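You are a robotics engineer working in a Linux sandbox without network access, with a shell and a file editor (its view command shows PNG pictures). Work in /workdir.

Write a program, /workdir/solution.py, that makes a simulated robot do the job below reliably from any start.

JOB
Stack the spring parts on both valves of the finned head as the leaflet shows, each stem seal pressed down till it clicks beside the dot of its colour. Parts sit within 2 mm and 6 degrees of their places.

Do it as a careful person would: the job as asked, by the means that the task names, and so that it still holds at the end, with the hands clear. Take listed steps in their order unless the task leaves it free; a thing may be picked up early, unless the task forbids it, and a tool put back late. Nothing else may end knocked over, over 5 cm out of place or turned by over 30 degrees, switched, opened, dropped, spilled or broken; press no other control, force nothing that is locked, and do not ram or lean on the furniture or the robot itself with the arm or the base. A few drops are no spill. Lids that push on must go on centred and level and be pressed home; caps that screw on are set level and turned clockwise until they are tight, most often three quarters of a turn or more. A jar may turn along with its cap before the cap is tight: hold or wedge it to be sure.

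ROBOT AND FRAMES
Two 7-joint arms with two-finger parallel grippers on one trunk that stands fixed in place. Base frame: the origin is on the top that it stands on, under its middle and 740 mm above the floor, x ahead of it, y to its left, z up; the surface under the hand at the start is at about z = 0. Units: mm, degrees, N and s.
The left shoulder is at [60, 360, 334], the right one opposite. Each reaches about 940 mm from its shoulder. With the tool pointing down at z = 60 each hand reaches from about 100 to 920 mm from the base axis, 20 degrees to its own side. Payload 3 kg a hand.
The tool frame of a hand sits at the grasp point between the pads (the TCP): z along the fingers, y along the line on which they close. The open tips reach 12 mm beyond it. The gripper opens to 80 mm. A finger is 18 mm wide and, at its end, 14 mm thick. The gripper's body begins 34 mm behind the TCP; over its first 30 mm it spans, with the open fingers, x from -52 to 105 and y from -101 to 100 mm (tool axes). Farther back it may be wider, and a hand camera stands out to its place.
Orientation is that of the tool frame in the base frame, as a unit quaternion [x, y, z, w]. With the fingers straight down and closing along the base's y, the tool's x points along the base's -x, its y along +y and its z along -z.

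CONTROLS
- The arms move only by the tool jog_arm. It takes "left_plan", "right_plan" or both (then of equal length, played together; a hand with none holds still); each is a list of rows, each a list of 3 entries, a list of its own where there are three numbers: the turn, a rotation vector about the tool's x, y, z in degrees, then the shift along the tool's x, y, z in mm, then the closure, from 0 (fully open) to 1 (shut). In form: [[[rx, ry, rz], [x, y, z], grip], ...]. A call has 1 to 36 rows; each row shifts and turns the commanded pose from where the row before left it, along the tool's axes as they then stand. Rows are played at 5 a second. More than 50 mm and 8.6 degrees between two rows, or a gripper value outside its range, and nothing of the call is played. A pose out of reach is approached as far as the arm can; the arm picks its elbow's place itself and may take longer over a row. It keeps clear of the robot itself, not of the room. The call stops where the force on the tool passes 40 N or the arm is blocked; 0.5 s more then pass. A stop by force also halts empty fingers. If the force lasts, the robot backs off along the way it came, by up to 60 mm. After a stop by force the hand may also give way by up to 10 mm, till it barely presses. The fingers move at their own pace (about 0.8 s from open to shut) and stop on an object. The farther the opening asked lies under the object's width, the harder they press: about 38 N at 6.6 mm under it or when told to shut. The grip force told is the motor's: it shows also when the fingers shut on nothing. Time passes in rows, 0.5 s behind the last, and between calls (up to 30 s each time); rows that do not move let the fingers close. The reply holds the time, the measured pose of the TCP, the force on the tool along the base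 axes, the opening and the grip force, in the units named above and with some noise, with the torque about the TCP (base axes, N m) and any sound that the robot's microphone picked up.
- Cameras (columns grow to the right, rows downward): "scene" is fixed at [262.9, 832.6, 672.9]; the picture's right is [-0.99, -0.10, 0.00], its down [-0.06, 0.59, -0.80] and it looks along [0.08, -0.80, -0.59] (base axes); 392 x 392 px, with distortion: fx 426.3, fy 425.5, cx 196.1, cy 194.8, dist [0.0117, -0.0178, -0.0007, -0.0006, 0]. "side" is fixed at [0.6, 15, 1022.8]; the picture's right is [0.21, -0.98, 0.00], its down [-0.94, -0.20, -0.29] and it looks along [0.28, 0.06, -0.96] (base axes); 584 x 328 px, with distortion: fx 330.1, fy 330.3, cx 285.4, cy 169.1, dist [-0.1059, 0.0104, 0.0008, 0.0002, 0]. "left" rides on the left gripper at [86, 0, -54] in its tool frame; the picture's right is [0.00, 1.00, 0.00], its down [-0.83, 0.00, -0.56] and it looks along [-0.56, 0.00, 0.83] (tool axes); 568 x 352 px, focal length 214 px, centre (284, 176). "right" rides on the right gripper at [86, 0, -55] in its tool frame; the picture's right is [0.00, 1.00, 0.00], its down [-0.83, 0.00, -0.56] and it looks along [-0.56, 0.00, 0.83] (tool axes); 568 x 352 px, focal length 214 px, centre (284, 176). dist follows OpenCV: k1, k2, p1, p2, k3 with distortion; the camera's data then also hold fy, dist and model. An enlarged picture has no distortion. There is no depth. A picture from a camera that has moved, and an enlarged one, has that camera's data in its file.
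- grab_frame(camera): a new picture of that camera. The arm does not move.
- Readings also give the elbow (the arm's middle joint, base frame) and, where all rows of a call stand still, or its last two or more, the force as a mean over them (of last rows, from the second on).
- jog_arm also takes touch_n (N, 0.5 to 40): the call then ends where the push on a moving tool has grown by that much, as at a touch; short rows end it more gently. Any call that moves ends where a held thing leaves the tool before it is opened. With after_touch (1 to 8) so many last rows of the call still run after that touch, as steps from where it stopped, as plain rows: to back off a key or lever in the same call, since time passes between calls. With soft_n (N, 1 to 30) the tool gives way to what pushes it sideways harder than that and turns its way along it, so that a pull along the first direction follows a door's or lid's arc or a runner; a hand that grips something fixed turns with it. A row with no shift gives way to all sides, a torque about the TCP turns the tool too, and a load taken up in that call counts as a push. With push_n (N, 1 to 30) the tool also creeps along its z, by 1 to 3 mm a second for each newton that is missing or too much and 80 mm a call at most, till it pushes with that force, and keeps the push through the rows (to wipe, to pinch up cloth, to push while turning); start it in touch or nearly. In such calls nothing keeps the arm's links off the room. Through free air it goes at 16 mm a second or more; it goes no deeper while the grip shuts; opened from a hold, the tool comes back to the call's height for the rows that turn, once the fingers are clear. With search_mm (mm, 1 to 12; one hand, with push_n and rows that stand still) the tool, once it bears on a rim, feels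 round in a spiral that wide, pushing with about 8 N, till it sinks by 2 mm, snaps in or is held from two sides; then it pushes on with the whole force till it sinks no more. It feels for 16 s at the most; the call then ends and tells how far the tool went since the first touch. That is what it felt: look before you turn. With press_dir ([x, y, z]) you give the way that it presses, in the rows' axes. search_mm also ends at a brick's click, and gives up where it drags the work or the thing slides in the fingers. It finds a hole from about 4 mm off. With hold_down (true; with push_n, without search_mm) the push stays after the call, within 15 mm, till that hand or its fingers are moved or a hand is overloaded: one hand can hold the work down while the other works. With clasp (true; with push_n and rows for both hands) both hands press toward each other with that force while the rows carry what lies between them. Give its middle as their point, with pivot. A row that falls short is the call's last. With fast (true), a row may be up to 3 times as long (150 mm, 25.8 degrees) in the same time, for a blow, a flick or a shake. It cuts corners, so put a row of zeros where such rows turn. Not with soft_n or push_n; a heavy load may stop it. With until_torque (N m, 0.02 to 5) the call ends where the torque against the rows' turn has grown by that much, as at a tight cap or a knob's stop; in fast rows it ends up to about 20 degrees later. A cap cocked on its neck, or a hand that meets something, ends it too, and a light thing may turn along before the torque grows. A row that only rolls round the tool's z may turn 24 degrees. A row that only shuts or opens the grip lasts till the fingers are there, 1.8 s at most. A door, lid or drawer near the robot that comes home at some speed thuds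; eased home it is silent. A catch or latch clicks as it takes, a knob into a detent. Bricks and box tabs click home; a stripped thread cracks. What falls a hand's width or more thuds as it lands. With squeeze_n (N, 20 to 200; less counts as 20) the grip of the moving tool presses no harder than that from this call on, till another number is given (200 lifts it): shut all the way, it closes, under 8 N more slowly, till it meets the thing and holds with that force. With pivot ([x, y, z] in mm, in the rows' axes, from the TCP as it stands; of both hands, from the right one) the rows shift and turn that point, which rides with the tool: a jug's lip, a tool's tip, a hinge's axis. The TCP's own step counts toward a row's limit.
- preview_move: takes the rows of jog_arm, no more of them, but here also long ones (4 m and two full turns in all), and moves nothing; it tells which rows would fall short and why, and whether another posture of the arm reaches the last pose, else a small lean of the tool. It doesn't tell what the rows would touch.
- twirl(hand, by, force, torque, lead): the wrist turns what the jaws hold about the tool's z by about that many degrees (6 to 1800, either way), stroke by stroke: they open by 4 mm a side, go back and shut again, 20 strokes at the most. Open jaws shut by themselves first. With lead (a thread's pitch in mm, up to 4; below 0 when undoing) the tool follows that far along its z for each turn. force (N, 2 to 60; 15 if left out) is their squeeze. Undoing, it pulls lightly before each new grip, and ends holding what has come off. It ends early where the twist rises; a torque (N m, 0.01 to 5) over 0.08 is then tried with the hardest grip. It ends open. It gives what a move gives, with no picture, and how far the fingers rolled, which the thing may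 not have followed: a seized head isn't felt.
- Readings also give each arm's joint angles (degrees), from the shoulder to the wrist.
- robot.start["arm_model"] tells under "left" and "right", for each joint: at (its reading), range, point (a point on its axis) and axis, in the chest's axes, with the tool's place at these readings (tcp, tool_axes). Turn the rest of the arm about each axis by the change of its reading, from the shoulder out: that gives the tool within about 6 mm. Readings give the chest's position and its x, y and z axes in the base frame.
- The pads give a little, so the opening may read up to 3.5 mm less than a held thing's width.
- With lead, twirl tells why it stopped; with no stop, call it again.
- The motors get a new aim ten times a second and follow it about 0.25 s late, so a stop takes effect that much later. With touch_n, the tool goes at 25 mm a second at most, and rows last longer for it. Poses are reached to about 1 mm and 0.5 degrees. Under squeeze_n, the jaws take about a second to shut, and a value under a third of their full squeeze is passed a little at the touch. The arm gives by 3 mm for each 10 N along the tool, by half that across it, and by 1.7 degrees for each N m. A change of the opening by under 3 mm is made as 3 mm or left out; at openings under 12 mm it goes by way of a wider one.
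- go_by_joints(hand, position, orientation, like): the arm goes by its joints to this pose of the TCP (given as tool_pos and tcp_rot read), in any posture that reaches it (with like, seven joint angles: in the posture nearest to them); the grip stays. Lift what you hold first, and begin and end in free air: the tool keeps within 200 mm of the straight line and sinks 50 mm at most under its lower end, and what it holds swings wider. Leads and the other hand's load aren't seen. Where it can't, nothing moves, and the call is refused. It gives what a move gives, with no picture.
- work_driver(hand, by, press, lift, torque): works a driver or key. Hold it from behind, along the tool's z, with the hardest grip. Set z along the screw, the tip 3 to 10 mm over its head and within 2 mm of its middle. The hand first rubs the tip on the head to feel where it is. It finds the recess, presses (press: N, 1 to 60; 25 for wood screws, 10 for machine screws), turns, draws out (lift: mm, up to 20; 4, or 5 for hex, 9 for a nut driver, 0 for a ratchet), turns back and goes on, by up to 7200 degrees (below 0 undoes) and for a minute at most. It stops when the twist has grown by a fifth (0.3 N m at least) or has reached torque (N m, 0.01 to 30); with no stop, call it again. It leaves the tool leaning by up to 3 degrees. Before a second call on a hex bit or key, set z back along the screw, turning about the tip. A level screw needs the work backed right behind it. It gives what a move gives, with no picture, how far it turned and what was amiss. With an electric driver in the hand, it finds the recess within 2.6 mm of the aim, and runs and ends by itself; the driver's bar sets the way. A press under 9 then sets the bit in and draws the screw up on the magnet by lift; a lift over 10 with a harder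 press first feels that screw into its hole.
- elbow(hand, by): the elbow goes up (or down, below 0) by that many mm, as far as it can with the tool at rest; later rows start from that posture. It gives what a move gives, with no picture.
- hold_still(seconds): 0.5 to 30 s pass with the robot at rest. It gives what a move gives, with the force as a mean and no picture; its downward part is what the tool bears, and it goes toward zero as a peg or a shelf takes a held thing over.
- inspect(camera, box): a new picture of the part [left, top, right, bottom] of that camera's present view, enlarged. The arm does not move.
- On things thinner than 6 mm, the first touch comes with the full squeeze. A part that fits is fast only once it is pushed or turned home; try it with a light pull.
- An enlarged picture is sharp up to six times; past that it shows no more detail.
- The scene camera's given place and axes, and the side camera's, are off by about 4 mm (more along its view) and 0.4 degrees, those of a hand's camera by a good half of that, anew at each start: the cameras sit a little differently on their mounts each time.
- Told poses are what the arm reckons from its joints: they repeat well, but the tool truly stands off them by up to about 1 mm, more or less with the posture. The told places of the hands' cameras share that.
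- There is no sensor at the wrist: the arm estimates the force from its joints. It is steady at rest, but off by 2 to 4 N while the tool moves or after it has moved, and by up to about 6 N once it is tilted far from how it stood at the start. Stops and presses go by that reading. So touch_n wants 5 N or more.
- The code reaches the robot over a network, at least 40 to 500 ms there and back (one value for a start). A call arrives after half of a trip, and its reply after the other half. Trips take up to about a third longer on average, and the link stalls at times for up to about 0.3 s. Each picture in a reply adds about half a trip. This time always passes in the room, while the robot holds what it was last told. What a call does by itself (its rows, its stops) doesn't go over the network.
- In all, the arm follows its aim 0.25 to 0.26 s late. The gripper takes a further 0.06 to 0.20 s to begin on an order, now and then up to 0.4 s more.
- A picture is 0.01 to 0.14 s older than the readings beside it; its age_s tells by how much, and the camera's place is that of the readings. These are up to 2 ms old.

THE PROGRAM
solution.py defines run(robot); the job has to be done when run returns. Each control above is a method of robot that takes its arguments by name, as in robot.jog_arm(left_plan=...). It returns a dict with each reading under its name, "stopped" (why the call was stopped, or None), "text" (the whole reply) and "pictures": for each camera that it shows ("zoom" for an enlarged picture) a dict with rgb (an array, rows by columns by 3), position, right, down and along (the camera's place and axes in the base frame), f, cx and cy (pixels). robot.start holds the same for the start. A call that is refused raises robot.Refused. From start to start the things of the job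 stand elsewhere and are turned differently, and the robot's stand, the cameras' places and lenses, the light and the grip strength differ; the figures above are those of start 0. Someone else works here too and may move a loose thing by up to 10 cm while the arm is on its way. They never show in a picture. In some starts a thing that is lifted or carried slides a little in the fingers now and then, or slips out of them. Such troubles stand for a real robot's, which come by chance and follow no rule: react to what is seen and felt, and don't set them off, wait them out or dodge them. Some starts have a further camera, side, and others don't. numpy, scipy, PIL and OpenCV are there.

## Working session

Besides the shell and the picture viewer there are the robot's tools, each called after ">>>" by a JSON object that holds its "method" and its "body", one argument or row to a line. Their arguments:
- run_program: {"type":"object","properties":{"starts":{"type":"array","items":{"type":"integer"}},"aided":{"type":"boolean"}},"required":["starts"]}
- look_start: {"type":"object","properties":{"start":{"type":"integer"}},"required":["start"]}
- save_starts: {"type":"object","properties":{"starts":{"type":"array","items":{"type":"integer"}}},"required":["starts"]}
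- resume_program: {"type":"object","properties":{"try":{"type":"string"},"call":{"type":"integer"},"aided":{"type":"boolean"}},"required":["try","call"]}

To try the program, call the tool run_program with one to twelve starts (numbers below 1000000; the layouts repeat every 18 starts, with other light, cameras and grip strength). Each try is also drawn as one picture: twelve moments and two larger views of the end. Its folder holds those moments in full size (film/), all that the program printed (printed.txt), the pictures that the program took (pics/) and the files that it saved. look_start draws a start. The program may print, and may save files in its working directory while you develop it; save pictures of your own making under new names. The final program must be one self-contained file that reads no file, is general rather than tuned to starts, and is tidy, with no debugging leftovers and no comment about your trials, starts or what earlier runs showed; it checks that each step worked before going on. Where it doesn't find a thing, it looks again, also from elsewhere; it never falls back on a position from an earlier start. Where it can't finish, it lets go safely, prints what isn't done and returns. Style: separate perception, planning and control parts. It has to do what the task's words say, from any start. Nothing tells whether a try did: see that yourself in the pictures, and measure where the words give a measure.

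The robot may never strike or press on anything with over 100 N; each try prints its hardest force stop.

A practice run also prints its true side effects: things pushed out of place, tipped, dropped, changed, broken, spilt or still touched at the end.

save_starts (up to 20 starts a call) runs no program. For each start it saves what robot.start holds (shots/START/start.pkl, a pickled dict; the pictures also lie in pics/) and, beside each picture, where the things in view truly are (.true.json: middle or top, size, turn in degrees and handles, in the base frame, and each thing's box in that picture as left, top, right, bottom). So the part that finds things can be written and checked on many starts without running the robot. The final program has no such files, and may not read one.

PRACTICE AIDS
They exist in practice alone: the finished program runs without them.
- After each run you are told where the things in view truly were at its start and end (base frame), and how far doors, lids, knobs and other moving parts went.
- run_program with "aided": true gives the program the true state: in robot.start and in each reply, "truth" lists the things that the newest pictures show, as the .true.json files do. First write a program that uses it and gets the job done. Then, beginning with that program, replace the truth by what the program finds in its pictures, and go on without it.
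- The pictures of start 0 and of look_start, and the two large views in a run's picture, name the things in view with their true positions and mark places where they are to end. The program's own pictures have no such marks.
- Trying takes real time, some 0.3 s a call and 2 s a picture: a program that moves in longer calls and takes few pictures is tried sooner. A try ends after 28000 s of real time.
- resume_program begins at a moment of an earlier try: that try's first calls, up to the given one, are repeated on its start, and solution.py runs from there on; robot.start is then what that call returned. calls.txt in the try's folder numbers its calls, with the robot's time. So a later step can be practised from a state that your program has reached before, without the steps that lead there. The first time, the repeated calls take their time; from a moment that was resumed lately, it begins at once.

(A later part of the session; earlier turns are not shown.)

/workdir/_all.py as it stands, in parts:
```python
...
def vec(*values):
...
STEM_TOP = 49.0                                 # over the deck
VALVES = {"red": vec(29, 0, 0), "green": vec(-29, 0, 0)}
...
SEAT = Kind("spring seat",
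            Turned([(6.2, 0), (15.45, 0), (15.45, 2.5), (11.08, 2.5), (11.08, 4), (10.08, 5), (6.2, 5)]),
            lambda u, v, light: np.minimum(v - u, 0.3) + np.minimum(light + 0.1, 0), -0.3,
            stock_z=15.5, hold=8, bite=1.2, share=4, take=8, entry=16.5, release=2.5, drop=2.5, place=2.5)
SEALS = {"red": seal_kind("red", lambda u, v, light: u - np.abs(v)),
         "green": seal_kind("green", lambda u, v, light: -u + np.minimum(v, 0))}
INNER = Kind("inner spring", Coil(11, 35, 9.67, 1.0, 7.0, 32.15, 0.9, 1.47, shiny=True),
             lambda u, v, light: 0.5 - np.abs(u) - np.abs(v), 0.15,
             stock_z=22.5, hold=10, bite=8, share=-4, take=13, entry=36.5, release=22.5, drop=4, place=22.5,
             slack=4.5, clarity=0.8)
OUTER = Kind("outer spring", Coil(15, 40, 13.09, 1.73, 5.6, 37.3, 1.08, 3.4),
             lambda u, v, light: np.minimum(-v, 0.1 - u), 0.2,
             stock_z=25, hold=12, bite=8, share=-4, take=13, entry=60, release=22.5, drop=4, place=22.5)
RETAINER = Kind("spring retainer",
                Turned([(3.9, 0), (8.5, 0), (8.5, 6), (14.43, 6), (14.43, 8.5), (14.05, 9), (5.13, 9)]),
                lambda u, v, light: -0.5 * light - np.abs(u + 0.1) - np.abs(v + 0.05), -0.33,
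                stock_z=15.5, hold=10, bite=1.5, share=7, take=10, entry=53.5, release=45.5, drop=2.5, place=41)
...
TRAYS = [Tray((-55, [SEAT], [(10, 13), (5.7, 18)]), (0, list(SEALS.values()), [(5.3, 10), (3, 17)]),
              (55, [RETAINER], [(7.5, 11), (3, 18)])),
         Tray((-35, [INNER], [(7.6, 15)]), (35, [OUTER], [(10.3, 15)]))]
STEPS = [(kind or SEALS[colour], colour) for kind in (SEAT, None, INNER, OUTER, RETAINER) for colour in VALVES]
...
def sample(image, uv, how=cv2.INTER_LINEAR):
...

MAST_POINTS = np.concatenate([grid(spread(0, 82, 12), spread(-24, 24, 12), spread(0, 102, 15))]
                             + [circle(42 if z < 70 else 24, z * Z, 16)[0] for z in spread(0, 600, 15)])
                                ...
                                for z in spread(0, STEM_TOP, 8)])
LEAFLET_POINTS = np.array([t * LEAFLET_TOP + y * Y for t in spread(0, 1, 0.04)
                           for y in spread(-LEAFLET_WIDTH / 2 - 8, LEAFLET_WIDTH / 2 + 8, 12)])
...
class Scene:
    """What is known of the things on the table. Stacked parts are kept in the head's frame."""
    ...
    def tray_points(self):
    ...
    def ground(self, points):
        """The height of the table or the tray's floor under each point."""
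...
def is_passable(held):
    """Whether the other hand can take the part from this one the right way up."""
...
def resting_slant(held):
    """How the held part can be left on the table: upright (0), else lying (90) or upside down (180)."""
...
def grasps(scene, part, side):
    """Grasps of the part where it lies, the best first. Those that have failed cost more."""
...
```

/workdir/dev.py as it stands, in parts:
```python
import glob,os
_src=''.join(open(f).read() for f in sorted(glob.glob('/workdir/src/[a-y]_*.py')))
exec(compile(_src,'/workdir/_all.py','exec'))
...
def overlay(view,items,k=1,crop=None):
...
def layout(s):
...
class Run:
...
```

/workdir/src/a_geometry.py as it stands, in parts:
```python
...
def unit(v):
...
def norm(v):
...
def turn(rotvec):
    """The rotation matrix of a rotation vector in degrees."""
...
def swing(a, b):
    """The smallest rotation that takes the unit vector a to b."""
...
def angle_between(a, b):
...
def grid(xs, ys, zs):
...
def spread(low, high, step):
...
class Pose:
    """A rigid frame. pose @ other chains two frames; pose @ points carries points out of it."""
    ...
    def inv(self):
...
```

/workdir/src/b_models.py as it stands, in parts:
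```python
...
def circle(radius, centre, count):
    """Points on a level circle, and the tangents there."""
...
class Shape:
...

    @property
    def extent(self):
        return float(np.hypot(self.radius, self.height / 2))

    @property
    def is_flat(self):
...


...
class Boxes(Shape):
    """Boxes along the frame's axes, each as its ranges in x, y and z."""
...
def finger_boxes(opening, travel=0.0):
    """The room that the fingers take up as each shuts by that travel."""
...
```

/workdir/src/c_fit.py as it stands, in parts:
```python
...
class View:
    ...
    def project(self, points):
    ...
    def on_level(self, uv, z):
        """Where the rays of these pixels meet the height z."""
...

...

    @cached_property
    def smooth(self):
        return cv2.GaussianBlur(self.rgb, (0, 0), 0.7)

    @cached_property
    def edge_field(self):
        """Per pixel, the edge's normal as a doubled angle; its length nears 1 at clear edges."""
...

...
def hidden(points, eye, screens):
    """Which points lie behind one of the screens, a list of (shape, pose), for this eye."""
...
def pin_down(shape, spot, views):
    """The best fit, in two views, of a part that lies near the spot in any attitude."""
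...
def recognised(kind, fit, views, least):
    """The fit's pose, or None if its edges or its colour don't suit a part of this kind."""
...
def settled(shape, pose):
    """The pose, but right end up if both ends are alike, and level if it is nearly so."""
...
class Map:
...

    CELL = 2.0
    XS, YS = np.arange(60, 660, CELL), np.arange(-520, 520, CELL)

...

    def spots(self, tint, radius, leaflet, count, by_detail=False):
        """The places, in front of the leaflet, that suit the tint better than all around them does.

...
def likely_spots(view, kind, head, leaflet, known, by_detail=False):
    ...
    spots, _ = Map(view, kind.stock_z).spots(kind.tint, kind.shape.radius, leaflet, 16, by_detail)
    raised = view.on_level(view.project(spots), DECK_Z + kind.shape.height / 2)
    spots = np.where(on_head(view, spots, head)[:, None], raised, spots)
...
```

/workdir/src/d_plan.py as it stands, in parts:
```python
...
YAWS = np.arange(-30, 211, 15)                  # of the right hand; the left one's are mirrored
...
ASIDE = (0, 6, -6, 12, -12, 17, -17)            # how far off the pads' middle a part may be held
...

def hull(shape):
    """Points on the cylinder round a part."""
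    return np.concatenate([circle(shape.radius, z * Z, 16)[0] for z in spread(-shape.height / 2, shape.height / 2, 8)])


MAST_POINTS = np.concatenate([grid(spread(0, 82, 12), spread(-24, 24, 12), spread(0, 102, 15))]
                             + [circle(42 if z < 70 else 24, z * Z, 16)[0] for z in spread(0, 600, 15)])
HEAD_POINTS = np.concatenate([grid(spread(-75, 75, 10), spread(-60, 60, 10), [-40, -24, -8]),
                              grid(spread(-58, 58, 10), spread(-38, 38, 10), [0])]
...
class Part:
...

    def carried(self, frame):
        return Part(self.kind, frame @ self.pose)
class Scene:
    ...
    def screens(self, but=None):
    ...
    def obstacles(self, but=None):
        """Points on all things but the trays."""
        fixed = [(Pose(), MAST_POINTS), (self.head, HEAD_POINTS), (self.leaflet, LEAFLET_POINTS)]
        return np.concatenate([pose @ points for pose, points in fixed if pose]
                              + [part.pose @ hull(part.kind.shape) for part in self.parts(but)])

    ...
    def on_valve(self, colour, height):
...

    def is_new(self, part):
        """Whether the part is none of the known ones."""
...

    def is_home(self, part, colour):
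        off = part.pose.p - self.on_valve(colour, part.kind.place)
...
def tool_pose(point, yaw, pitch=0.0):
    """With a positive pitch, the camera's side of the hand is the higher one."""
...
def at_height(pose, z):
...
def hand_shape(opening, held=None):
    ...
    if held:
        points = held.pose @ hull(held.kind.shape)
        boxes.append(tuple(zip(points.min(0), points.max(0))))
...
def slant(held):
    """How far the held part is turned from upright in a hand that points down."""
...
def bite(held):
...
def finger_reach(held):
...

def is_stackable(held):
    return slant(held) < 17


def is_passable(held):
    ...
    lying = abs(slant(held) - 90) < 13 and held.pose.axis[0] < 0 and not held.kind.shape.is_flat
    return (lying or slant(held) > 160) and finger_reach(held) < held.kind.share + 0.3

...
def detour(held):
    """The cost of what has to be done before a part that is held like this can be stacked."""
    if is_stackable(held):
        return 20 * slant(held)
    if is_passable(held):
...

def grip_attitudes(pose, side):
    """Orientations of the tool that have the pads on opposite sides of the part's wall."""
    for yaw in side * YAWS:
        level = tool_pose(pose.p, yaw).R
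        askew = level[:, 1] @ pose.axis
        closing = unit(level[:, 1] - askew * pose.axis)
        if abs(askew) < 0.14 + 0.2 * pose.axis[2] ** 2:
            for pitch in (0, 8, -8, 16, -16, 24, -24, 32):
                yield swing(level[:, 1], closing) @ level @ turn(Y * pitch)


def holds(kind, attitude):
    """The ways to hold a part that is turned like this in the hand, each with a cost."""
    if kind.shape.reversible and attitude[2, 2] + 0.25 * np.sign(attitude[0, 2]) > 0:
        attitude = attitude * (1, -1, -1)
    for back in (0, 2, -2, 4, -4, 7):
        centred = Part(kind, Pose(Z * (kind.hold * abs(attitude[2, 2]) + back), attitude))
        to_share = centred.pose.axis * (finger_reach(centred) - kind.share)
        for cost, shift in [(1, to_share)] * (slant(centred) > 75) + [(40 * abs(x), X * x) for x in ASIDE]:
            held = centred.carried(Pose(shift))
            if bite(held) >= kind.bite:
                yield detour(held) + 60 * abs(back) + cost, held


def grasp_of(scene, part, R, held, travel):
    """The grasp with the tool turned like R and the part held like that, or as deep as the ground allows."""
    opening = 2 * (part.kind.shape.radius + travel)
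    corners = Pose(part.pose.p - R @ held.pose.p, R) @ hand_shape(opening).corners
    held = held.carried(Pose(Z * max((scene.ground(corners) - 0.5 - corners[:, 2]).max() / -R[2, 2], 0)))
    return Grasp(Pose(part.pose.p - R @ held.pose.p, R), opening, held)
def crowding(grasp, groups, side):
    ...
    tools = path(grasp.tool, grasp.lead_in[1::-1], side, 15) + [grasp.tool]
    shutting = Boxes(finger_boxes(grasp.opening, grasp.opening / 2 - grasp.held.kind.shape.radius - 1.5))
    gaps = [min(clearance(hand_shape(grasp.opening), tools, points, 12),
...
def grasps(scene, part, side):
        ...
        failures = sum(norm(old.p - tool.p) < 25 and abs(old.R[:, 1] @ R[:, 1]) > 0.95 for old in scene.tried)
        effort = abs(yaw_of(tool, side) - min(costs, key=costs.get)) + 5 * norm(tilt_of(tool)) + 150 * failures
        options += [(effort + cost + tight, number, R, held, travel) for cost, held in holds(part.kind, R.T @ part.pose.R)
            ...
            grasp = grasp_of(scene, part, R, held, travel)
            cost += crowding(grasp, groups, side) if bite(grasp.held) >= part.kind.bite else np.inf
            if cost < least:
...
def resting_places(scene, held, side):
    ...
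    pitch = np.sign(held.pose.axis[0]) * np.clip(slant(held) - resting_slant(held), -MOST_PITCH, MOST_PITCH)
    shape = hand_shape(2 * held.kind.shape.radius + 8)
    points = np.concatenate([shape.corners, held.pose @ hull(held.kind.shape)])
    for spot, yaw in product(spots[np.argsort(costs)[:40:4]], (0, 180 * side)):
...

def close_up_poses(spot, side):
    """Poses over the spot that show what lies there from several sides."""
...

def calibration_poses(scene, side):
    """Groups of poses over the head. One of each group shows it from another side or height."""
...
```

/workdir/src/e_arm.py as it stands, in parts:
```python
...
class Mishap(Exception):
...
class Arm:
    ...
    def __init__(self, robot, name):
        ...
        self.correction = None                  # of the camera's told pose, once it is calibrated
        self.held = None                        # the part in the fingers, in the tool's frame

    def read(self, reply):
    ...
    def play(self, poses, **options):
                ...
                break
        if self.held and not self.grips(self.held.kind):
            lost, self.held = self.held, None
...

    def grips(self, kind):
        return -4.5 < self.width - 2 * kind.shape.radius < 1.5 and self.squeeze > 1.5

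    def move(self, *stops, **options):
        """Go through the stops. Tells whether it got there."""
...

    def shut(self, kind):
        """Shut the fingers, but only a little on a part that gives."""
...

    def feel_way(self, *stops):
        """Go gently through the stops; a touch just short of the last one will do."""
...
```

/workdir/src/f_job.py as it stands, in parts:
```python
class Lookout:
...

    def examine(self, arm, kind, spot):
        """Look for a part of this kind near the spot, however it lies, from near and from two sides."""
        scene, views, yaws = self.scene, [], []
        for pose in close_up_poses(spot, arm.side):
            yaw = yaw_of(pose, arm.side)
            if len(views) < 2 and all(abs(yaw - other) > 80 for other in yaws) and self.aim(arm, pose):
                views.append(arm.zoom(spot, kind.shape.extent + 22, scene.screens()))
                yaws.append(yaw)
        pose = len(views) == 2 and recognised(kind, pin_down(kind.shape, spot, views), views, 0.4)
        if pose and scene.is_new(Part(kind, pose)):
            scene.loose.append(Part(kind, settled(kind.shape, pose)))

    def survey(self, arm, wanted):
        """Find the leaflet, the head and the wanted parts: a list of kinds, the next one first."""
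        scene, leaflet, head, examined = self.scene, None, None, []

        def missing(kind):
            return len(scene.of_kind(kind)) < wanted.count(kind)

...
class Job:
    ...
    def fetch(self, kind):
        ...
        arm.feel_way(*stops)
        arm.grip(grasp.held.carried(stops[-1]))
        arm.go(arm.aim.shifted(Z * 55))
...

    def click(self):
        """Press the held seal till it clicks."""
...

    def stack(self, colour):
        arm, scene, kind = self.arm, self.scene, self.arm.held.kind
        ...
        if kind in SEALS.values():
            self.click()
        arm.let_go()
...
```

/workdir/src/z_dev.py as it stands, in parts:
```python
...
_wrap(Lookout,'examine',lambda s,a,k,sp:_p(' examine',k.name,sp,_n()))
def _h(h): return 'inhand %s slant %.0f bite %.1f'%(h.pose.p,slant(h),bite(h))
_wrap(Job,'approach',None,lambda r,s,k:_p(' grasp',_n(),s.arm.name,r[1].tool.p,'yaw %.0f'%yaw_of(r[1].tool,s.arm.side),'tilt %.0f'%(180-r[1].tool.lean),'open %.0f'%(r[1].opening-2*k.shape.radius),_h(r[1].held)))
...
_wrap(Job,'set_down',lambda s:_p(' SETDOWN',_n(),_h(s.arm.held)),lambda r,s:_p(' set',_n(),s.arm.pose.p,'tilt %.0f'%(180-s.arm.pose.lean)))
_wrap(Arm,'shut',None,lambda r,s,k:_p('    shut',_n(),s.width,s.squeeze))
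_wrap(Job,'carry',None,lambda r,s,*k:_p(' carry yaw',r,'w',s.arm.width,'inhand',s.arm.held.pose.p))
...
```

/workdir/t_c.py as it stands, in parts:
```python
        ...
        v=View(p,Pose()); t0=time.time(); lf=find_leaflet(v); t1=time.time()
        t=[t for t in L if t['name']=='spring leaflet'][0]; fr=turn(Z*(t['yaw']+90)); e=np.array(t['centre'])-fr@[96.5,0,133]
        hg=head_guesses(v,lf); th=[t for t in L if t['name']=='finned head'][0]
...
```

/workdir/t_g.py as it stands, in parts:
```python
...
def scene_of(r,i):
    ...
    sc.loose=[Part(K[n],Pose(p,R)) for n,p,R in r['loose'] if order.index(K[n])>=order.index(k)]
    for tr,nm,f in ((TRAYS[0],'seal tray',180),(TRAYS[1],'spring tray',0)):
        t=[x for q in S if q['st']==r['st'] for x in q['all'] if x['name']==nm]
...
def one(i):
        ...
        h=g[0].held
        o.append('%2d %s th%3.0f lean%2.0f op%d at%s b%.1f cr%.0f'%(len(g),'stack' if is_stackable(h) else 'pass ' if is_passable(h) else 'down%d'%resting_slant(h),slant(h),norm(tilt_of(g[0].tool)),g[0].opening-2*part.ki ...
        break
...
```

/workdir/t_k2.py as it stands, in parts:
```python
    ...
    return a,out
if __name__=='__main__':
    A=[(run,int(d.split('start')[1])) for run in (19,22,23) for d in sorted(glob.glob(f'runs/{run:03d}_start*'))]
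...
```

View /workdir/v/a.png

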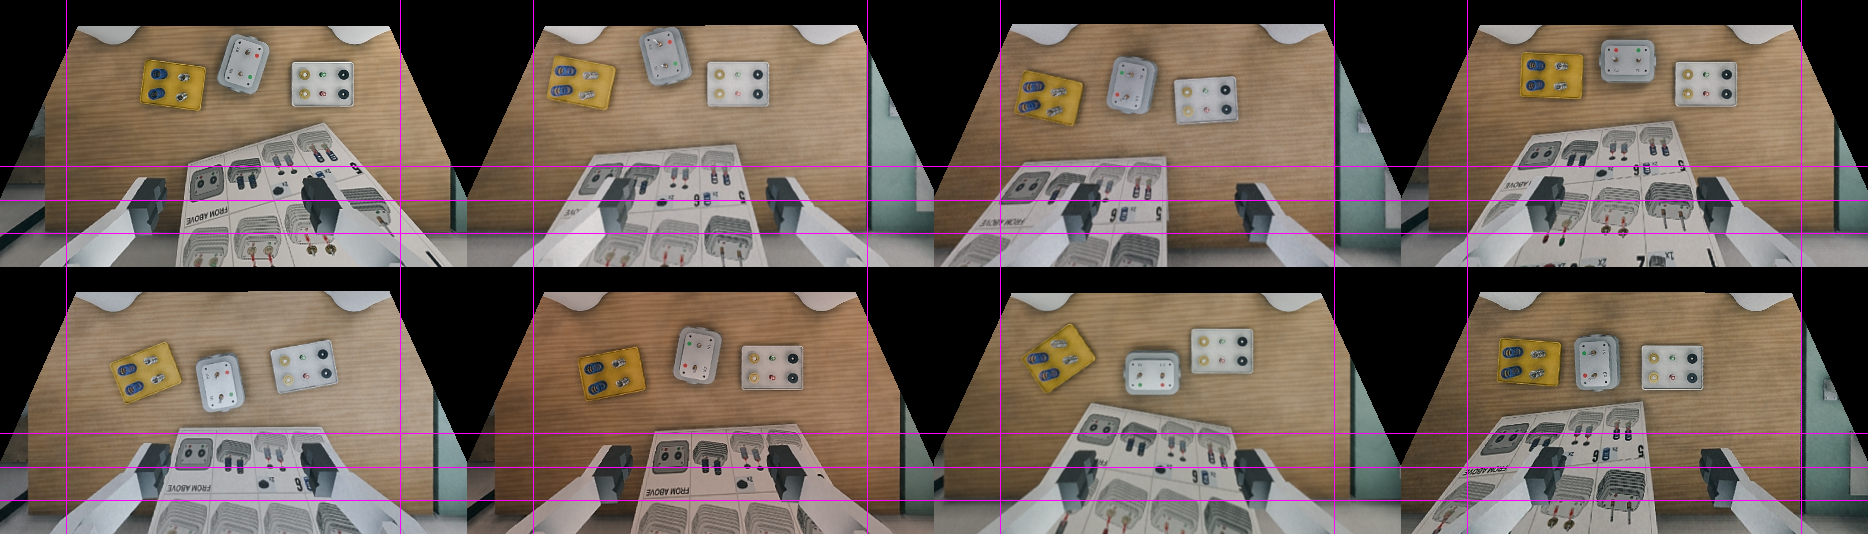

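```bash
cd /workdir; cat > ed.py <<'E'
def sub(f,a,b):
    s=open(f).read(); assert s.count(a)==1,(f,a,s.count(a)); open(f,'w').write(s.replace(a,b))
def cut(f,start,end,new):
    s=open(f).read(); a=s.index(start); b=s.index(end,a+1) if end else len(s); open(f,'w').write(s[:a]+new+s[b:])
a,b,c,d,e,f,z=['/workdir/src/'+n for n in 'a_geometry.py b_models.py c_fit.py d_plan.py e_arm.py f_job.py z_dev.py'.split()]
E
python - <<'E'
from ed import *
# hull becomes a property of shapes
sub(d,'''def hull(shape):
    """Points on the cylinder round a part."""
    return np.concatenate([circle(shape.radius, z * Z, 16)[0] for z in spread(-shape.height / 2, shape.height / 2, 8)])


''','')
sub(b,'''    @property
    def is_flat(self):''','''    @cached_property
    def hull(self):
        return np.concatenate([circle(self.radius, z * Z, 16)[0] for z in spread(-self.height / 2, self.height / 2, 8)])

    @property
    def is_flat(self):''')
s=open(d).read()
s=s.replace('part.pose @ hull(part.kind.shape)','part.points').replace('held.pose @ hull(held.kind.shape)','held.points')
open(d,'w').write(s)
sub(d,'''    def carried(self, frame):''','''    @property
    def points(self):
        return self.pose @ self.kind.shape.hull

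    def carried(self, frame):''')
sub(d,'''        points = held.points
        boxes.append(tuple(zip(points.min(0), points.max(0))))''','''        boxes.append(tuple(zip(held.points.min(0), held.points.max(0))))''')
sub(d,'''HEAD_POINTS = ''','''FENCE_POINTS = grid([680], spread(-600, 600, 20), spread(0, 500, 20))       # the table's far edge
HEAD_POINTS = ''')
sub(d,"fixed = [(Pose(), MAST_POINTS), (self.head","fixed = [(Pose(), MAST_POINTS), (Pose(), FENCE_POINTS), (self.head")
sub(c,"np.arange(60, 660, CELL)","np.arange(60, 600, CELL)")
sub(c,'''    raised = view.on_level(''','''    spots = spots[~hidden(spots, view.camera.p, view.screens)]
    raised = view.on_level(''')
sub(c,'''    @cached_property
    def colours(self):''','''    def blot_out(self, points):
        """Take no notice of the edges within the outline of these points."""
        cv2.fillConvexPoly(self.edge_field, cv2.convexHull(self.project(points).astype(np.int32)), (0, 0))

    @cached_property
    def colours(self):''')
cut(d,"    def is_new(","    def is_home",'''    def twin(self, part):
        """The known part that is in this part's place, or None."""
        known = self.loose + [other.carried(self.head) for other in self.stacked if other.kind is part.kind]
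        return next((other for other in known if norm(other.pose.p - part.pose.p) < 0.6 * other.kind.shape.radius), None)

''')
cut(d,"def close_up_poses(","def calibration_poses",'''def close_up_poses(scene, spot, side, camera):
    """Poses over the spot, each with the direction that the camera then has from it; first those with a clear line."""
    obstacles = scene.obstacles() - spot
    options = []
    for aside, yaw in product((0, 75, -75), (180, 135, 90, 45, 0, -30, 210)):
        pose = tool_pose((spot[0], spot[1], max(135, spot[2] + 90)), side * yaw) @ Pose(Y * aside)
        line = unit(pose @ camera - spot)
        ahead = obstacles[obstacles @ line > 25]
        options.append((np.any(np.linalg.norm(np.cross(ahead, line), axis=1) < 9), pose, line))
    return [option[1:] for option in sorted(options, key=lambda option: option[0])]


''')
# askew grasps
sub(d,'''def is_stackable(held):
    return slant(held) < 17
''','''def is_askew(held):
    """Whether the pads meet the part anywhere but on its wall. Such a hold only serves to move it aside."""
    return abs(held.pose.axis[1]) > 0.1


def half_width(held):
    return held.points[:, 1].max() if is_askew(held) else held.kind.shape.radius


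def has_bite(held):
    return held.pose.p[2] < 9 if is_askew(held) else bite(held) >= held.kind.bite


def is_stackable(held):
    return slant(held) < 17 and not is_askew(held)
''')
sub(d,"    return (lying or slant(held) > 160) and finger_reach(held) < held.kind.share + 0.3","    return (lying or slant(held) > 160) and finger_reach(held) < held.kind.share + 0.3 and not is_askew(held)")
sub(d,'''    if is_stackable(held):
        return 20''','''    if is_askew(held):
        return 2800
    if is_stackable(held):
        return 20''')
cut(d,"def grip_attitudes(","def grasp_of",'''def grip_attitudes(pose, side):
    """Orientations of the tool; where a small roll will do, with the pads on opposite sides of the part's wall."""
    for yaw in side * YAWS:
        level = tool_pose(pose.p, yaw).R
        askew = level[:, 1] @ pose.axis
        if abs(askew) < 0.14 + 0.2 * pose.axis[2] ** 2:
            level = swing(level[:, 1], unit(level[:, 1] - askew * pose.axis)) @ level
        for pitch in (0, 8, -8, 16, -16, 24, -24, 32, 44):
            yield level @ turn(Y * pitch)


def holds(kind, attitude):
    """The ways to hold a part that is turned like this in the hand, each with a cost."""
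    if kind.shape.reversible and attitude[2, 2] + 0.25 * np.sign(attitude[0, 2]) > 0:
        attitude = attitude * (1, -1, -1)
    centred = Part(kind, Pose(R=attitude))
    if is_askew(centred):
        yield from ((detour(centred) + 20 * z, centred.carried(Pose(Z * z))) for z in (0, 7))
        return
    for back in (0, 2, -2, 4, -4, 7):
        held = centred.carried(Pose(Z * (kind.hold * abs(attitude[2, 2]) + back)))
        to_share = held.pose.axis * (finger_reach(held) - kind.share)
        for cost, shift in [(1, to_share)] * (slant(held) > 75) + [(40 * abs(x), X * x) for x in ASIDE]:
            shifted = held.carried(Pose(shift))
            if has_bite(shifted):
                yield detour(shifted) + 60 * abs(back) + cost, shifted


''')
sub(d,"    opening = 2 * (part.kind.shape.radius + travel)","    opening = 2 * (half_width(held) + travel)")
sub(d,"    shutting = Boxes(finger_boxes(grasp.opening, grasp.opening / 2 - grasp.held.kind.shape.radius - 1.5))",
"""    least_half = 0 if is_askew(grasp.held) else grasp.held.kind.shape.radius + 1.5
    shutting = Boxes(finger_boxes(grasp.opening, grasp.opening / 2 - least_half))""")
sub(d,"if bite(grasp.held) >= part.kind.bite else np.inf","if has_bite(grasp.held) else np.inf")
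sub(d,"+ 150 * failures","+ 400 * failures")
sub(d,"    shape = hand_shape(2 * held.kind.shape.radius + 8)\n    points = np.concatenate([shape.corners","    shape = hand_shape(2 * half_width(held) + 8)\n    points = np.concatenate([shape.corners")
# arm
sub(e,"not self.grips(self.held.kind):","not self.grips(self.held):")
cut(e,"    def grips(","    def move(",'''    def grips(self, held):
        """Whether the fingers' opening and force are those of holding a part like this."""
        fits = self.width > 3 if is_askew(held) else -4.5 < self.width - 2 * held.kind.shape.radius < 1.5
        return fits and self.squeeze > 1.5

''')
cut(e,"    def shut(","    def feel_way",'''    def grip(self, part, square=True):
        """Shut the fingers on the part, but only a little if it gives. They centre it, and square it if it is nearly so."""
        pose, before = self.pose.inv() @ part.pose, self.opening
        axis = unit(pose.axis * (1, 0, 1)) if square else pose.axis
        held = Part(part.kind, Pose(pose.p * (1, 0, 1), swing(pose.axis, axis) @ pose.R))
        for opening in [2 * part.kind.shape.radius - 2.5] * (part.kind.soft and square) + [0]:
            self.set_jaws(opening)
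            self.settle()
            if self.squeeze < 10:
                break
        if not self.grips(held):
            self.set_jaws(before)
            raise Mishap(f"the fingers missed the {part.kind.name}")
        self.held = held

''')
sub(e,'''        self.held = None
        self.set_jaws(self.width + 8)''','''        held, self.held = self.held, None
        self.set_jaws(max(self.width, 2 * half_width(held)) + 8)''')
sub(f,"        arm.grip(grasp.held.carried(stops[-1]))","        arm.grip(grasp.held.carried(stops[-1]), not is_askew(grasp.held))")
cut(f,"    def examine(","    def survey(",'''    def examine(self, arm, kind, spot):
        """Look for a part of this kind near the spot, however it lies, from near and from two sides."""
        scene, views, lines = self.scene, [], []
        for pose, line in close_up_poses(scene, spot, arm.side, arm.mount.p):
            if len(views) < 2 and all(angle_between(line, other) > 35 for other in lines) and self.aim(arm, pose):
                views.append(arm.zoom(spot, kind.shape.extent + 22, scene.screens()))
                lines.append(line)
        for _ in range(3 if len(views) == 2 else 0):
            fit = pin_down(kind.shape, spot, views)
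            twin = scene.twin(Part(kind, fit.pose))
            if not twin:
                if recognised(kind, fit, views, 0.4):
                    scene.loose.append(Part(kind, settled(kind.shape, fit.pose)))
                return
            for view in views:
                view.blot_out(twin.points)

''')
cut(f,"    def click(","    def stack(",'''    def click(self, colour):
        """Press the held seal till it clicks. That takes a firm grip, and one high on the seal."""
        arm, kind = self.arm, self.arm.held.kind
        for force in (25, 30, 30):
            if "snap" in arm.heard:
                break
            if arm.opening or force > 25:
                seal = Part(kind, Pose(self.scene.on_valve(colour, kind.place + 3)))
                arm.let_go()
                arm.go(at_height(arm.aim, seal.pose.p[2] + kind.hold), touch_n=8)
                arm.grip(seal)
            arm.push(force, 2.4)
        self.clicked = "snap" in arm.heard
        if not self.clicked:
            raise Mishap(f"the {kind.name} didn't click")

''')
sub(f,"            self.click()","            self.click(colour)")
sub(z,"_wrap(Arm,'shut',None,lambda r,s,k:","_wrap(Arm,'grip',None,lambda r,s,*k:")
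sub(z,"def _h(h): return 'inhand %s slant %.0f bite %.1f'%(h.pose.p,slant(h),bite(h))","def _h(h): return 'inhand %s slant %.0f bite %.1f'%(h.pose.p,slant(h),bite(h))+' ASKEW'*bool(is_askew(h))")
E
sed -i "s/'stack' if is_stackable(h)/'ASKEW' if is_askew(h) else 'stack' if is_stackable(h)/" t_g.py; python t_g.py | awk '{print}' | grep -v ' stack ' | cut -c1-150
```

```text
6 ing seat  31 19 down0 th 31 lean 3 op12 at[0 7] b2.5 cr196 5.1s
8 tem seal 177 40 pass  th178 lean 2 op12 at[ 0 14] b4.5 cr107 0.6s
10 r spring  89 39 pass  th 89 lean 0 op12 at[-13   0] b15.5 cr161 2.7s
11 r spring  90 20 down0 th 46 lean44 op12 at[0 9] b14.0 cr128 5.6s
12 r spring  89 40 pass  th 90 lean 0 op12 at[-13   4] b15.5 cr134 0.8s
13 ing seat 157  8 down180 th134 lean24 op12 at[-5 10] b2.5 cr90 6.8s
17 tem seal  46 17 down0 th 30 lean16 op12 at[0 7] b7.5 cr103 2.5s
18 ing seat  33 26 down0 th 31 lean11 op12 at[0 8] b2.5 cr75 5.9s
24 tem seal 113 40 down90 th113 lean 4 op12 at[6 6] b5.0 cr77 1.2s
26 ing seat  33 21 down0 th 32 lean 8 op12 at[0 7] b2.5 cr78 4.2s
27 r spring  83 28 pass  th 96 lean 0 op12 at[-14   7] b12.5 cr230 3.5s
28 r spring  91 17 pass  th 89 lean 0 op12 at[-13   7] b13.0 cr252 6.1s
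29 r spring  90 40 pass  th 90 lean 0 op12 at[-13   0] b15.5 cr95 0.6s
30 r spring  89 40 pass  th 82 lean 8 op12 at[-13   0] b15.5 cr376 1.3s
31 tem seal  27 NONE | NONE 13.9s
35 ing seat  34 13 down0 th 34 lean 2 op12 at[0 7] b2.5 cr136 4.8s
38 ing seat  32 12 down0 th 41 lean 8 op12 at[0 8] b2.5 cr284 5.5s
41 tem seal 114  1 ASKEW th 92 lean24 op8 at[0 8] b8.5 cr267 3.7s
45 r spring  80 40 pass  th100 lean 1 op12 at[-14   4] b11.5 cr198 1.2s
47 tem seal  88  8 down90 th121 lean32 op12 at[0 8] b8.5 cr369 3.1s
54 r spring  89 25 pass  th 90 lean 0 op12 at[-13   7] b13.0 cr184 4.2s
55 r spring  89 40 pass  th 89 lean 0 op12 at[-17   1] b9.0 cr189 2.3s
57 ing seat   0 NONE | NONE 6.3s
```

```bash
cd /workdir; python - <<'E'
from t_g import *
ims=[]
for i in (31,57,41,47):
    r=S[i]; sc,part=scene_of(r,i); col=[]
    v=r['R'].view(r['far'][0]); u=v.project(part.pose.p).astype(int)
    im=cv2.resize(v.rgb[:,:,::-1].astype(np.uint8),None,fx=3,fy=3,interpolation=cv2.INTER_CUBIC)
    for q in v.project(np.concatenate([sc.obstacles(part),sc.tray_points()])):
        if abs(q).max()<2000: cv2.circle(im,tuple((q*3+1).astype(int)),1,(255,0,255),-1)
    cv2.circle(im,tuple(u*3+1),30,(0,255,0),1)
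    col.append(cv2.copyMakeBorder(im,200,200,200,200,0)[u[1]*3:u[1]*3+400,u[0]*3:u[0]*3+400])
    col.append(overlay(r['R'].view(r['near'][0]),[(part.kind.shape,part.pose)],1,35))
    ims.append(np.vstack(col)); print(i,sc.head.inv()@part.pose.p)
cv2.imwrite('v/a.png',np.hstack(ims))
E
```

```text
31 [-20.73 137.73 -43.81]
57 [ 65.44  86.22 -55.03]
41 [133.27   4.91 -46.12]
47 [103.05  37.51 -49.99]
```

View /workdir/v/a.png

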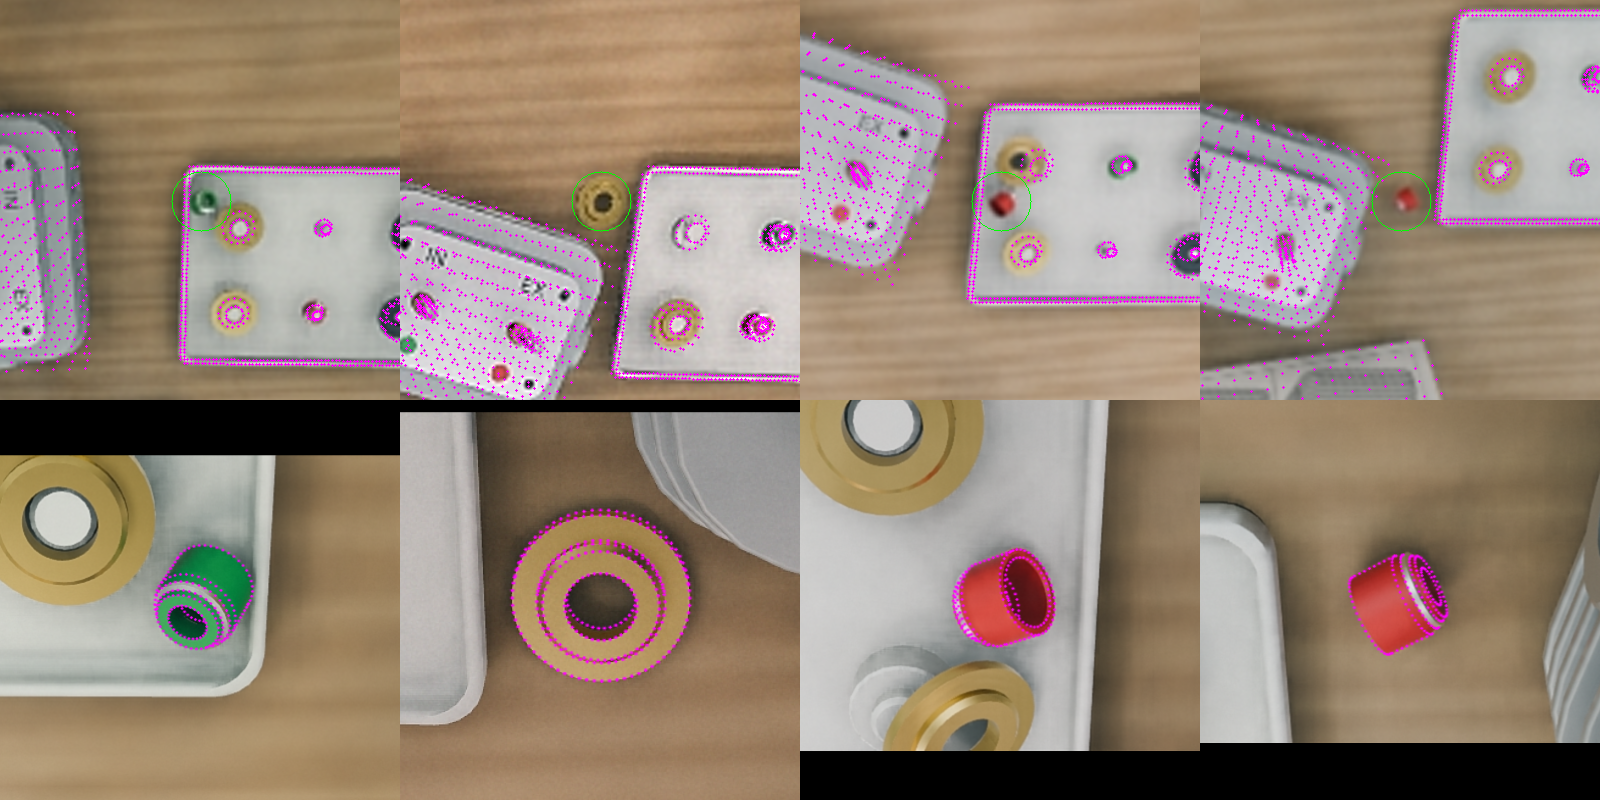

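```bash
cd /workdir; python - <<'E'
from dev import *
print([t for t in layout(0) if t['name']=='finned head'][0])
r=Run(27,6); ims=[]
hs=[f for f in r.fits if f[1]=='head'][:12]
for f in (hs[1],hs[2],hs[3],hs[4],hs[5]):
    v=r.view(f[0]); head=Pose(f[2],f[3])
    if len(ims)==0: print(v.rgb.shape)
n=[i+1 for i,it in enumerate(r.it) if it[0]=='grab_frame']
for k in (n[0],n[3],n[4]):
  v=r.view(k); f=[f for f in r.fits if f[1]=='head' and f[0]>k][0]; head=Pose(f[2],f[3])
  for z in (-8,):
    x,y=np.meshgrid(np.arange(-100,100,.4),np.arange(-100,100,.4),indexing='xy')
    uv=v.project(head@np.dstack([x,y,x*0+z])); im=sample(v.rgb,uv,cv2.INTER_CUBIC).clip(0,255)[:,:,::-1].astype(np.uint8).copy()
    for t in (-75,-60,60,75): cv2.line(im,(int((t+100)/.4),0),(int((t+100)/.4),500),(255,0,255),1)
    for t in (-60,-50,50,60): cv2.line(im,(0,int((t+100)/.4)),(500,int((t+100)/.4)),(255,0,255),1)
    print(head.inv()@v.camera.p); ims.append(im)
cv2.imwrite('v/a.png',np.hstack(ims))
E
ls runs/027_start6/film | head -20
```

```text
{'name': 'finned head', 'centre': [193.0, 26.0, 54.0], 'size': [150.0, 120.0, 107.0], 'yaw': 162.0, 'tilt': 0, 'foot_top_z': [0.0, 107.0]}
(352, 568, 3)
(352, 568, 3)
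(352, 568, 3)
(352, 568, 3)
(352, 568, 3)
[ 44.9   91.64 373.48]
[ 40.79  91.49 374.69]
[ 43.09  87.74 374.81]
00_0s.png
01_24s.png
02_46s.png
03_76s.png
04_100s.png
05_128s.png
06_160s.png
07_202s.png
08_252s.png
09_336s.png
10_421s.png
11_517s.png
```

View /workdir/v/a.png

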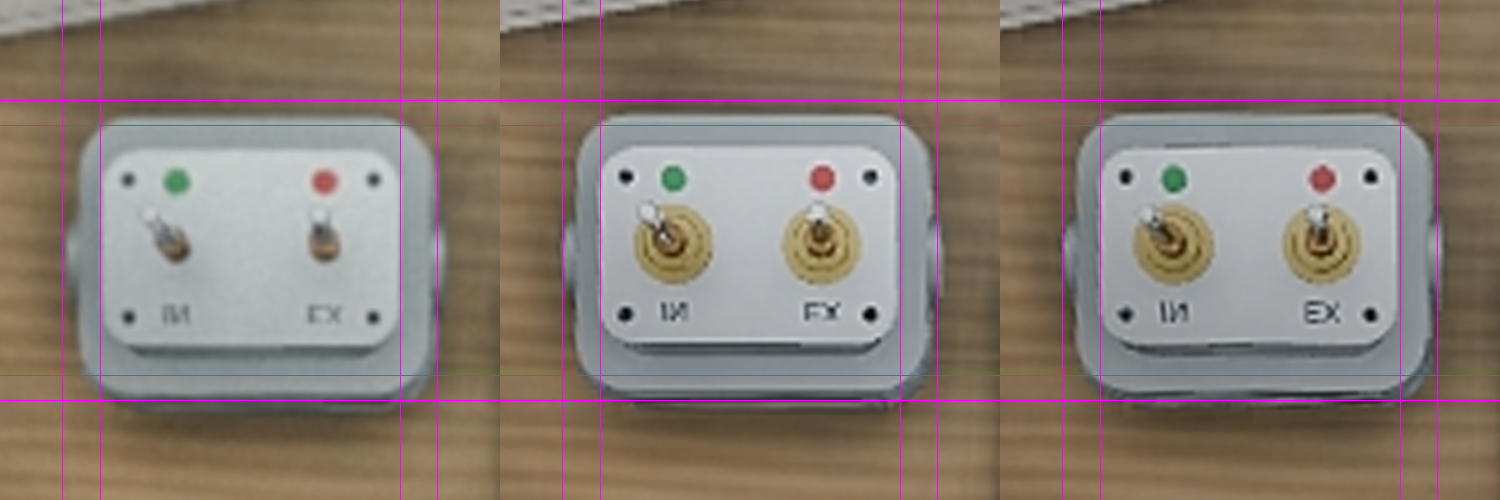

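```bash
cd /workdir; python - <<'E'
from dev import *
r=Run(27,6); ims=[]
f=[f for f in r.fits if f[1]=='head'][-1]; head=Pose(f[2],f[3])
def rr(a,b,rad,z): 
    return np.concatenate([(sx*(a-rad),sy*(b-rad),z)+circle(rad,Z*0,64)[0][k*16:k*16+17] for k,(sx,sy) in enumerate(((1,1),(-1,1),(-1,-1),(1,-1)))])
n=[i+1 for i,it in enumerate(r.it) if it[0]=='grab_frame' and i>200]
r2=Run(27,4)
for R,k in [(r2,k) for k in [i+1 for i,it in enumerate(r2.it) if it[0]=='grab_frame' and i>140][1:5]]:
    f=[f for f in R.fits if f[1]=='head'][-1]; head=Pose(f[2],f[3])
    v=R.view(k); u=v.project(head.p-20*Z).astype(int); im=cv2.resize(v.rgb[:,:,::-1].astype(np.uint8),None,fx=4,fy=4,interpolation=cv2.INTER_CUBIC)
    for P,col in ((rr(73,56,22,-16),(255,0,255)),(rr(75,60,22,-58),(0,255,0)),(rr(58,39,14,0),(255,0,0))):
        for q in v.project(head@P): cv2.circle(im,tuple((q*4+1.5).astype(int)),1,col,-1)
    ims.append(cv2.copyMakeBorder(im,240,240,240,240,0)[u[1]*4:u[1]*4+480,u[0]*4:u[0]*4+480])
cv2.imwrite('v/a.png',np.hstack(ims))
E
```

```text
(no output)
```

View /workdir/v/a.png

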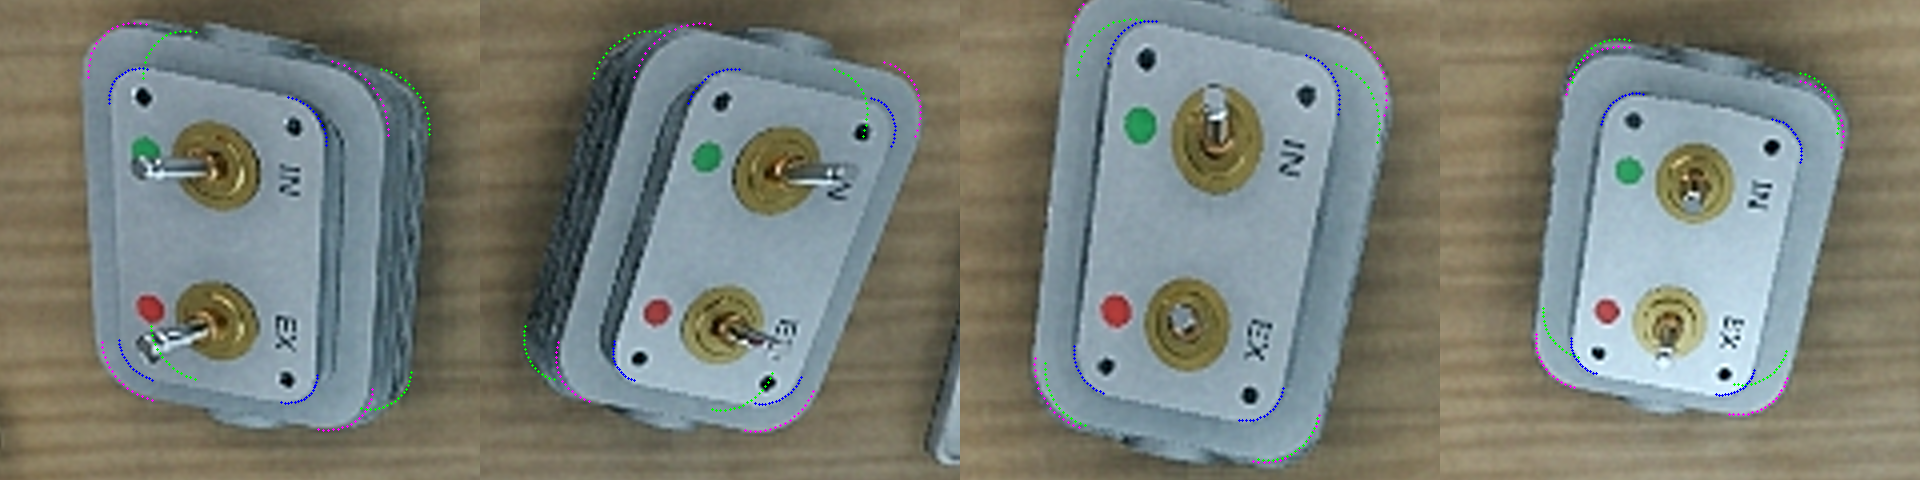

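```bash
cd /workdir; python - <<'E'
from ed import *
cut(d,"HEAD_POINTS = ","LEAFLET_POINTS",'''HEAD_POINTS = np.concatenate([slab(75, 60, 22, [-50, -39, -27, -15]), slab(81, 16, 0, [-42, -30, -18]),
                              slab(58, 39, 14, [-8, 0])]
                             + [circle(3.5, valve + z * Z, 6)[0] for valve in VALVES.values()
                                for z in spread(0, STEM_TOP, 8)])
''')
sub(d,'''MAST_POINTS = ''','''def slab(half_length, half_width, corner, levels):
    """Points in a slab with round corners."""
    points = grid(spread(-half_length, half_length, 10), spread(-half_width, half_width, 10), levels)
    inner = vec(half_length, half_width, np.inf) - corner
    beyond = points - np.clip(points, -inner, inner)
    return points - unit(beyond) * np.maximum(np.linalg.norm(beyond, axis=1, keepdims=True) - corner, 0)


MAST_POINTS = ''')
E
cat > t_mc.py <<'E'
from dev import *
import time,sys
from multiprocessing import Pool
K={k.name:k for k,_ in STEPS}
def scene(s,k):
    L=layout(s); sc=Scene(); g=lambda n:[t for t in L if t['name']==n]
    if not all(g(n) for n in ('finned head','seal tray','spring tray','spring leaflet')): return None
    t=g('finned head')[0]; sc.head=Pose((*t['centre'][:2],58),turn(Z*t['yaw']))
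    t=g('spring leaflet')[0]; R=turn(Z*(t['yaw']+90)); sc.leaflet=Pose(vec(*t['centre'][:2],0)-R@X*95,R)
    for tr,nm,f in ((TRAYS[0],'seal tray',180),(TRAYS[1],'spring tray',0)):
        t=g(nm)[0]; sc.trays[tr]=Pose((*t['centre'][:2],0),turn(Z*(t['yaw']+f)))
    order=[kk for kk,_ in STEPS]; mine=[]
    for tr,P in sc.trays.items():
        for j,(slot,ks) in enumerate(tr.slots):
            kk=ks[j%len(ks)]; p=Part(kk,Pose(P@(slot+Z*kk.stock_z)))
            if kk is k and not mine: mine.append(p)
            elif order.index(kk)>=order.index(k): sc.loose.append(p)
    return sc,mine[0].pose.p
def one(i):
    rng=np.random.default_rng(i); k=[SEAT,SEALS['red'],INNER,OUTER,RETAINER][i%5]
    while True:
        x=scene(int(rng.integers(18)),k)
        if not x: continue
        sc,p0=x; sh=k.shape
        p=p0+(sc.head.p-p0)*rng.uniform(0,1.1)+rng.normal(0,30,3)
        lean=rng.choice([0,0,180] if sh.is_flat else [0,90,90,90] if sh.reversible else [0,180,90,113])
        R=turn(Z*rng.uniform(0,360))@turn(Y*lean); p[2]=0
        part=Part(k,Pose(p,R)); gr=sc.ground(part.points)
        if np.ptp(gr)>0: continue
        low=(part.pose@np.concatenate([circle(r,z*Z,16)[0] for r,z in sh.section]) if hasattr(sh,'section') else part.points)[:,2].min()
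        part=Part(k,Pose(p+Z*(gr[0]-low),R)); q=part.pose.inv()@np.concatenate([sc.obstacles(),sc.tray_points(),sc.head@slab(75,60,22,[-56])])
        if np.any((np.hypot(q[:,0],q[:,1])<sh.radius+1)&(np.abs(q[:,2])<sh.height/2+1)): continue
        h=sc.head.inv()@part.pose.p
        if abs(h[0])<75 and abs(h[1])<60: continue
        tp=sc.tray_points()
        if np.linalg.norm((tp-part.pose.p)[:,:2],axis=1).min()<min(sh.radius,sh.height/2 if lean%180 else 99): continue
        break
    sc.loose.append(part); t=time.time(); g=grasps(sc,part,1) or grasps(sc,part,-1)
    hh=g and g[0].held
    return i,k.name[-8:],lean,'tray' if gr[0] else 'table',h[:2].round(),'NONE' if not g else 'ASKEW' if is_askew(hh) else 'stack' if is_stackable(hh) else 'pass' if is_passable(hh) else 'down%d'%resting_slant(hh),round(time.time()-t)
if __name__=='__main__':
    import collections
    with Pool(2) as p: R=p.map(one,range(int(sys.argv[1])))
    for k,v in sorted(collections.Counter((r[1],int(r[2]),r[5]) for r in R).items()): print(*k,v,end=' | ')
    print()
    for r in R:
        if r[5]=='NONE': print(*r)
E
time python t_mc.py 200
```

```text
Still running in the background as job /tmp/bash_jobs.1000/fc42aaf66969 (pid 6807).
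```

```bash
cat /tmp/bash_jobs.1000/fc42aaf66969/stdout /tmp/bash_jobs.1000/fc42aaf66969/stderr
```

```text
ing seat 0 NONE 2 | ing seat 0 stack 22 | ing seat 180 NONE 1 | ing seat 180 down180 1 | ing seat 180 pass 14 | r spring 0 stack 20 | r spring 90 ASKEW 21 | r spring 90 down0 5 | r spring 90 down90 2 | r spring 90 pass 32 | retainer 0 down0 3 | retainer 0 stack 23 | retainer 180 NONE 1 | retainer 180 down180 2 | retainer 180 pass 11 | tem seal 0 down0 1 | tem seal 0 stack 6 | tem seal 90 ASKEW 4 | tem seal 90 NONE 1 | tem seal 90 down0 1 | tem seal 113 ASKEW 7 | tem seal 113 NONE 2 | tem seal 113 down180 1 | tem seal 113 down90 2 | tem seal 113 pass 2 | tem seal 180 down180 2 | tem seal 180 pass 11 | 
21 tem seal 113 tray [-29. 135.] NONE 9
60 ing seat 0 table [106.  69.] NONE 18
61 tem seal 90 table [88. -2.] NONE 12
69 retainer 180 table [102. -40.] NONE 24
130 ing seat 180 tray [146.   5.] NONE 55
151 tem seal 113 tray [  41. -138.] NONE 17
180 ing seat 0 table [ 67. 103.] NONE 5

real	15m57.142s
user	29m40.990s
sys	0m5.332s
```

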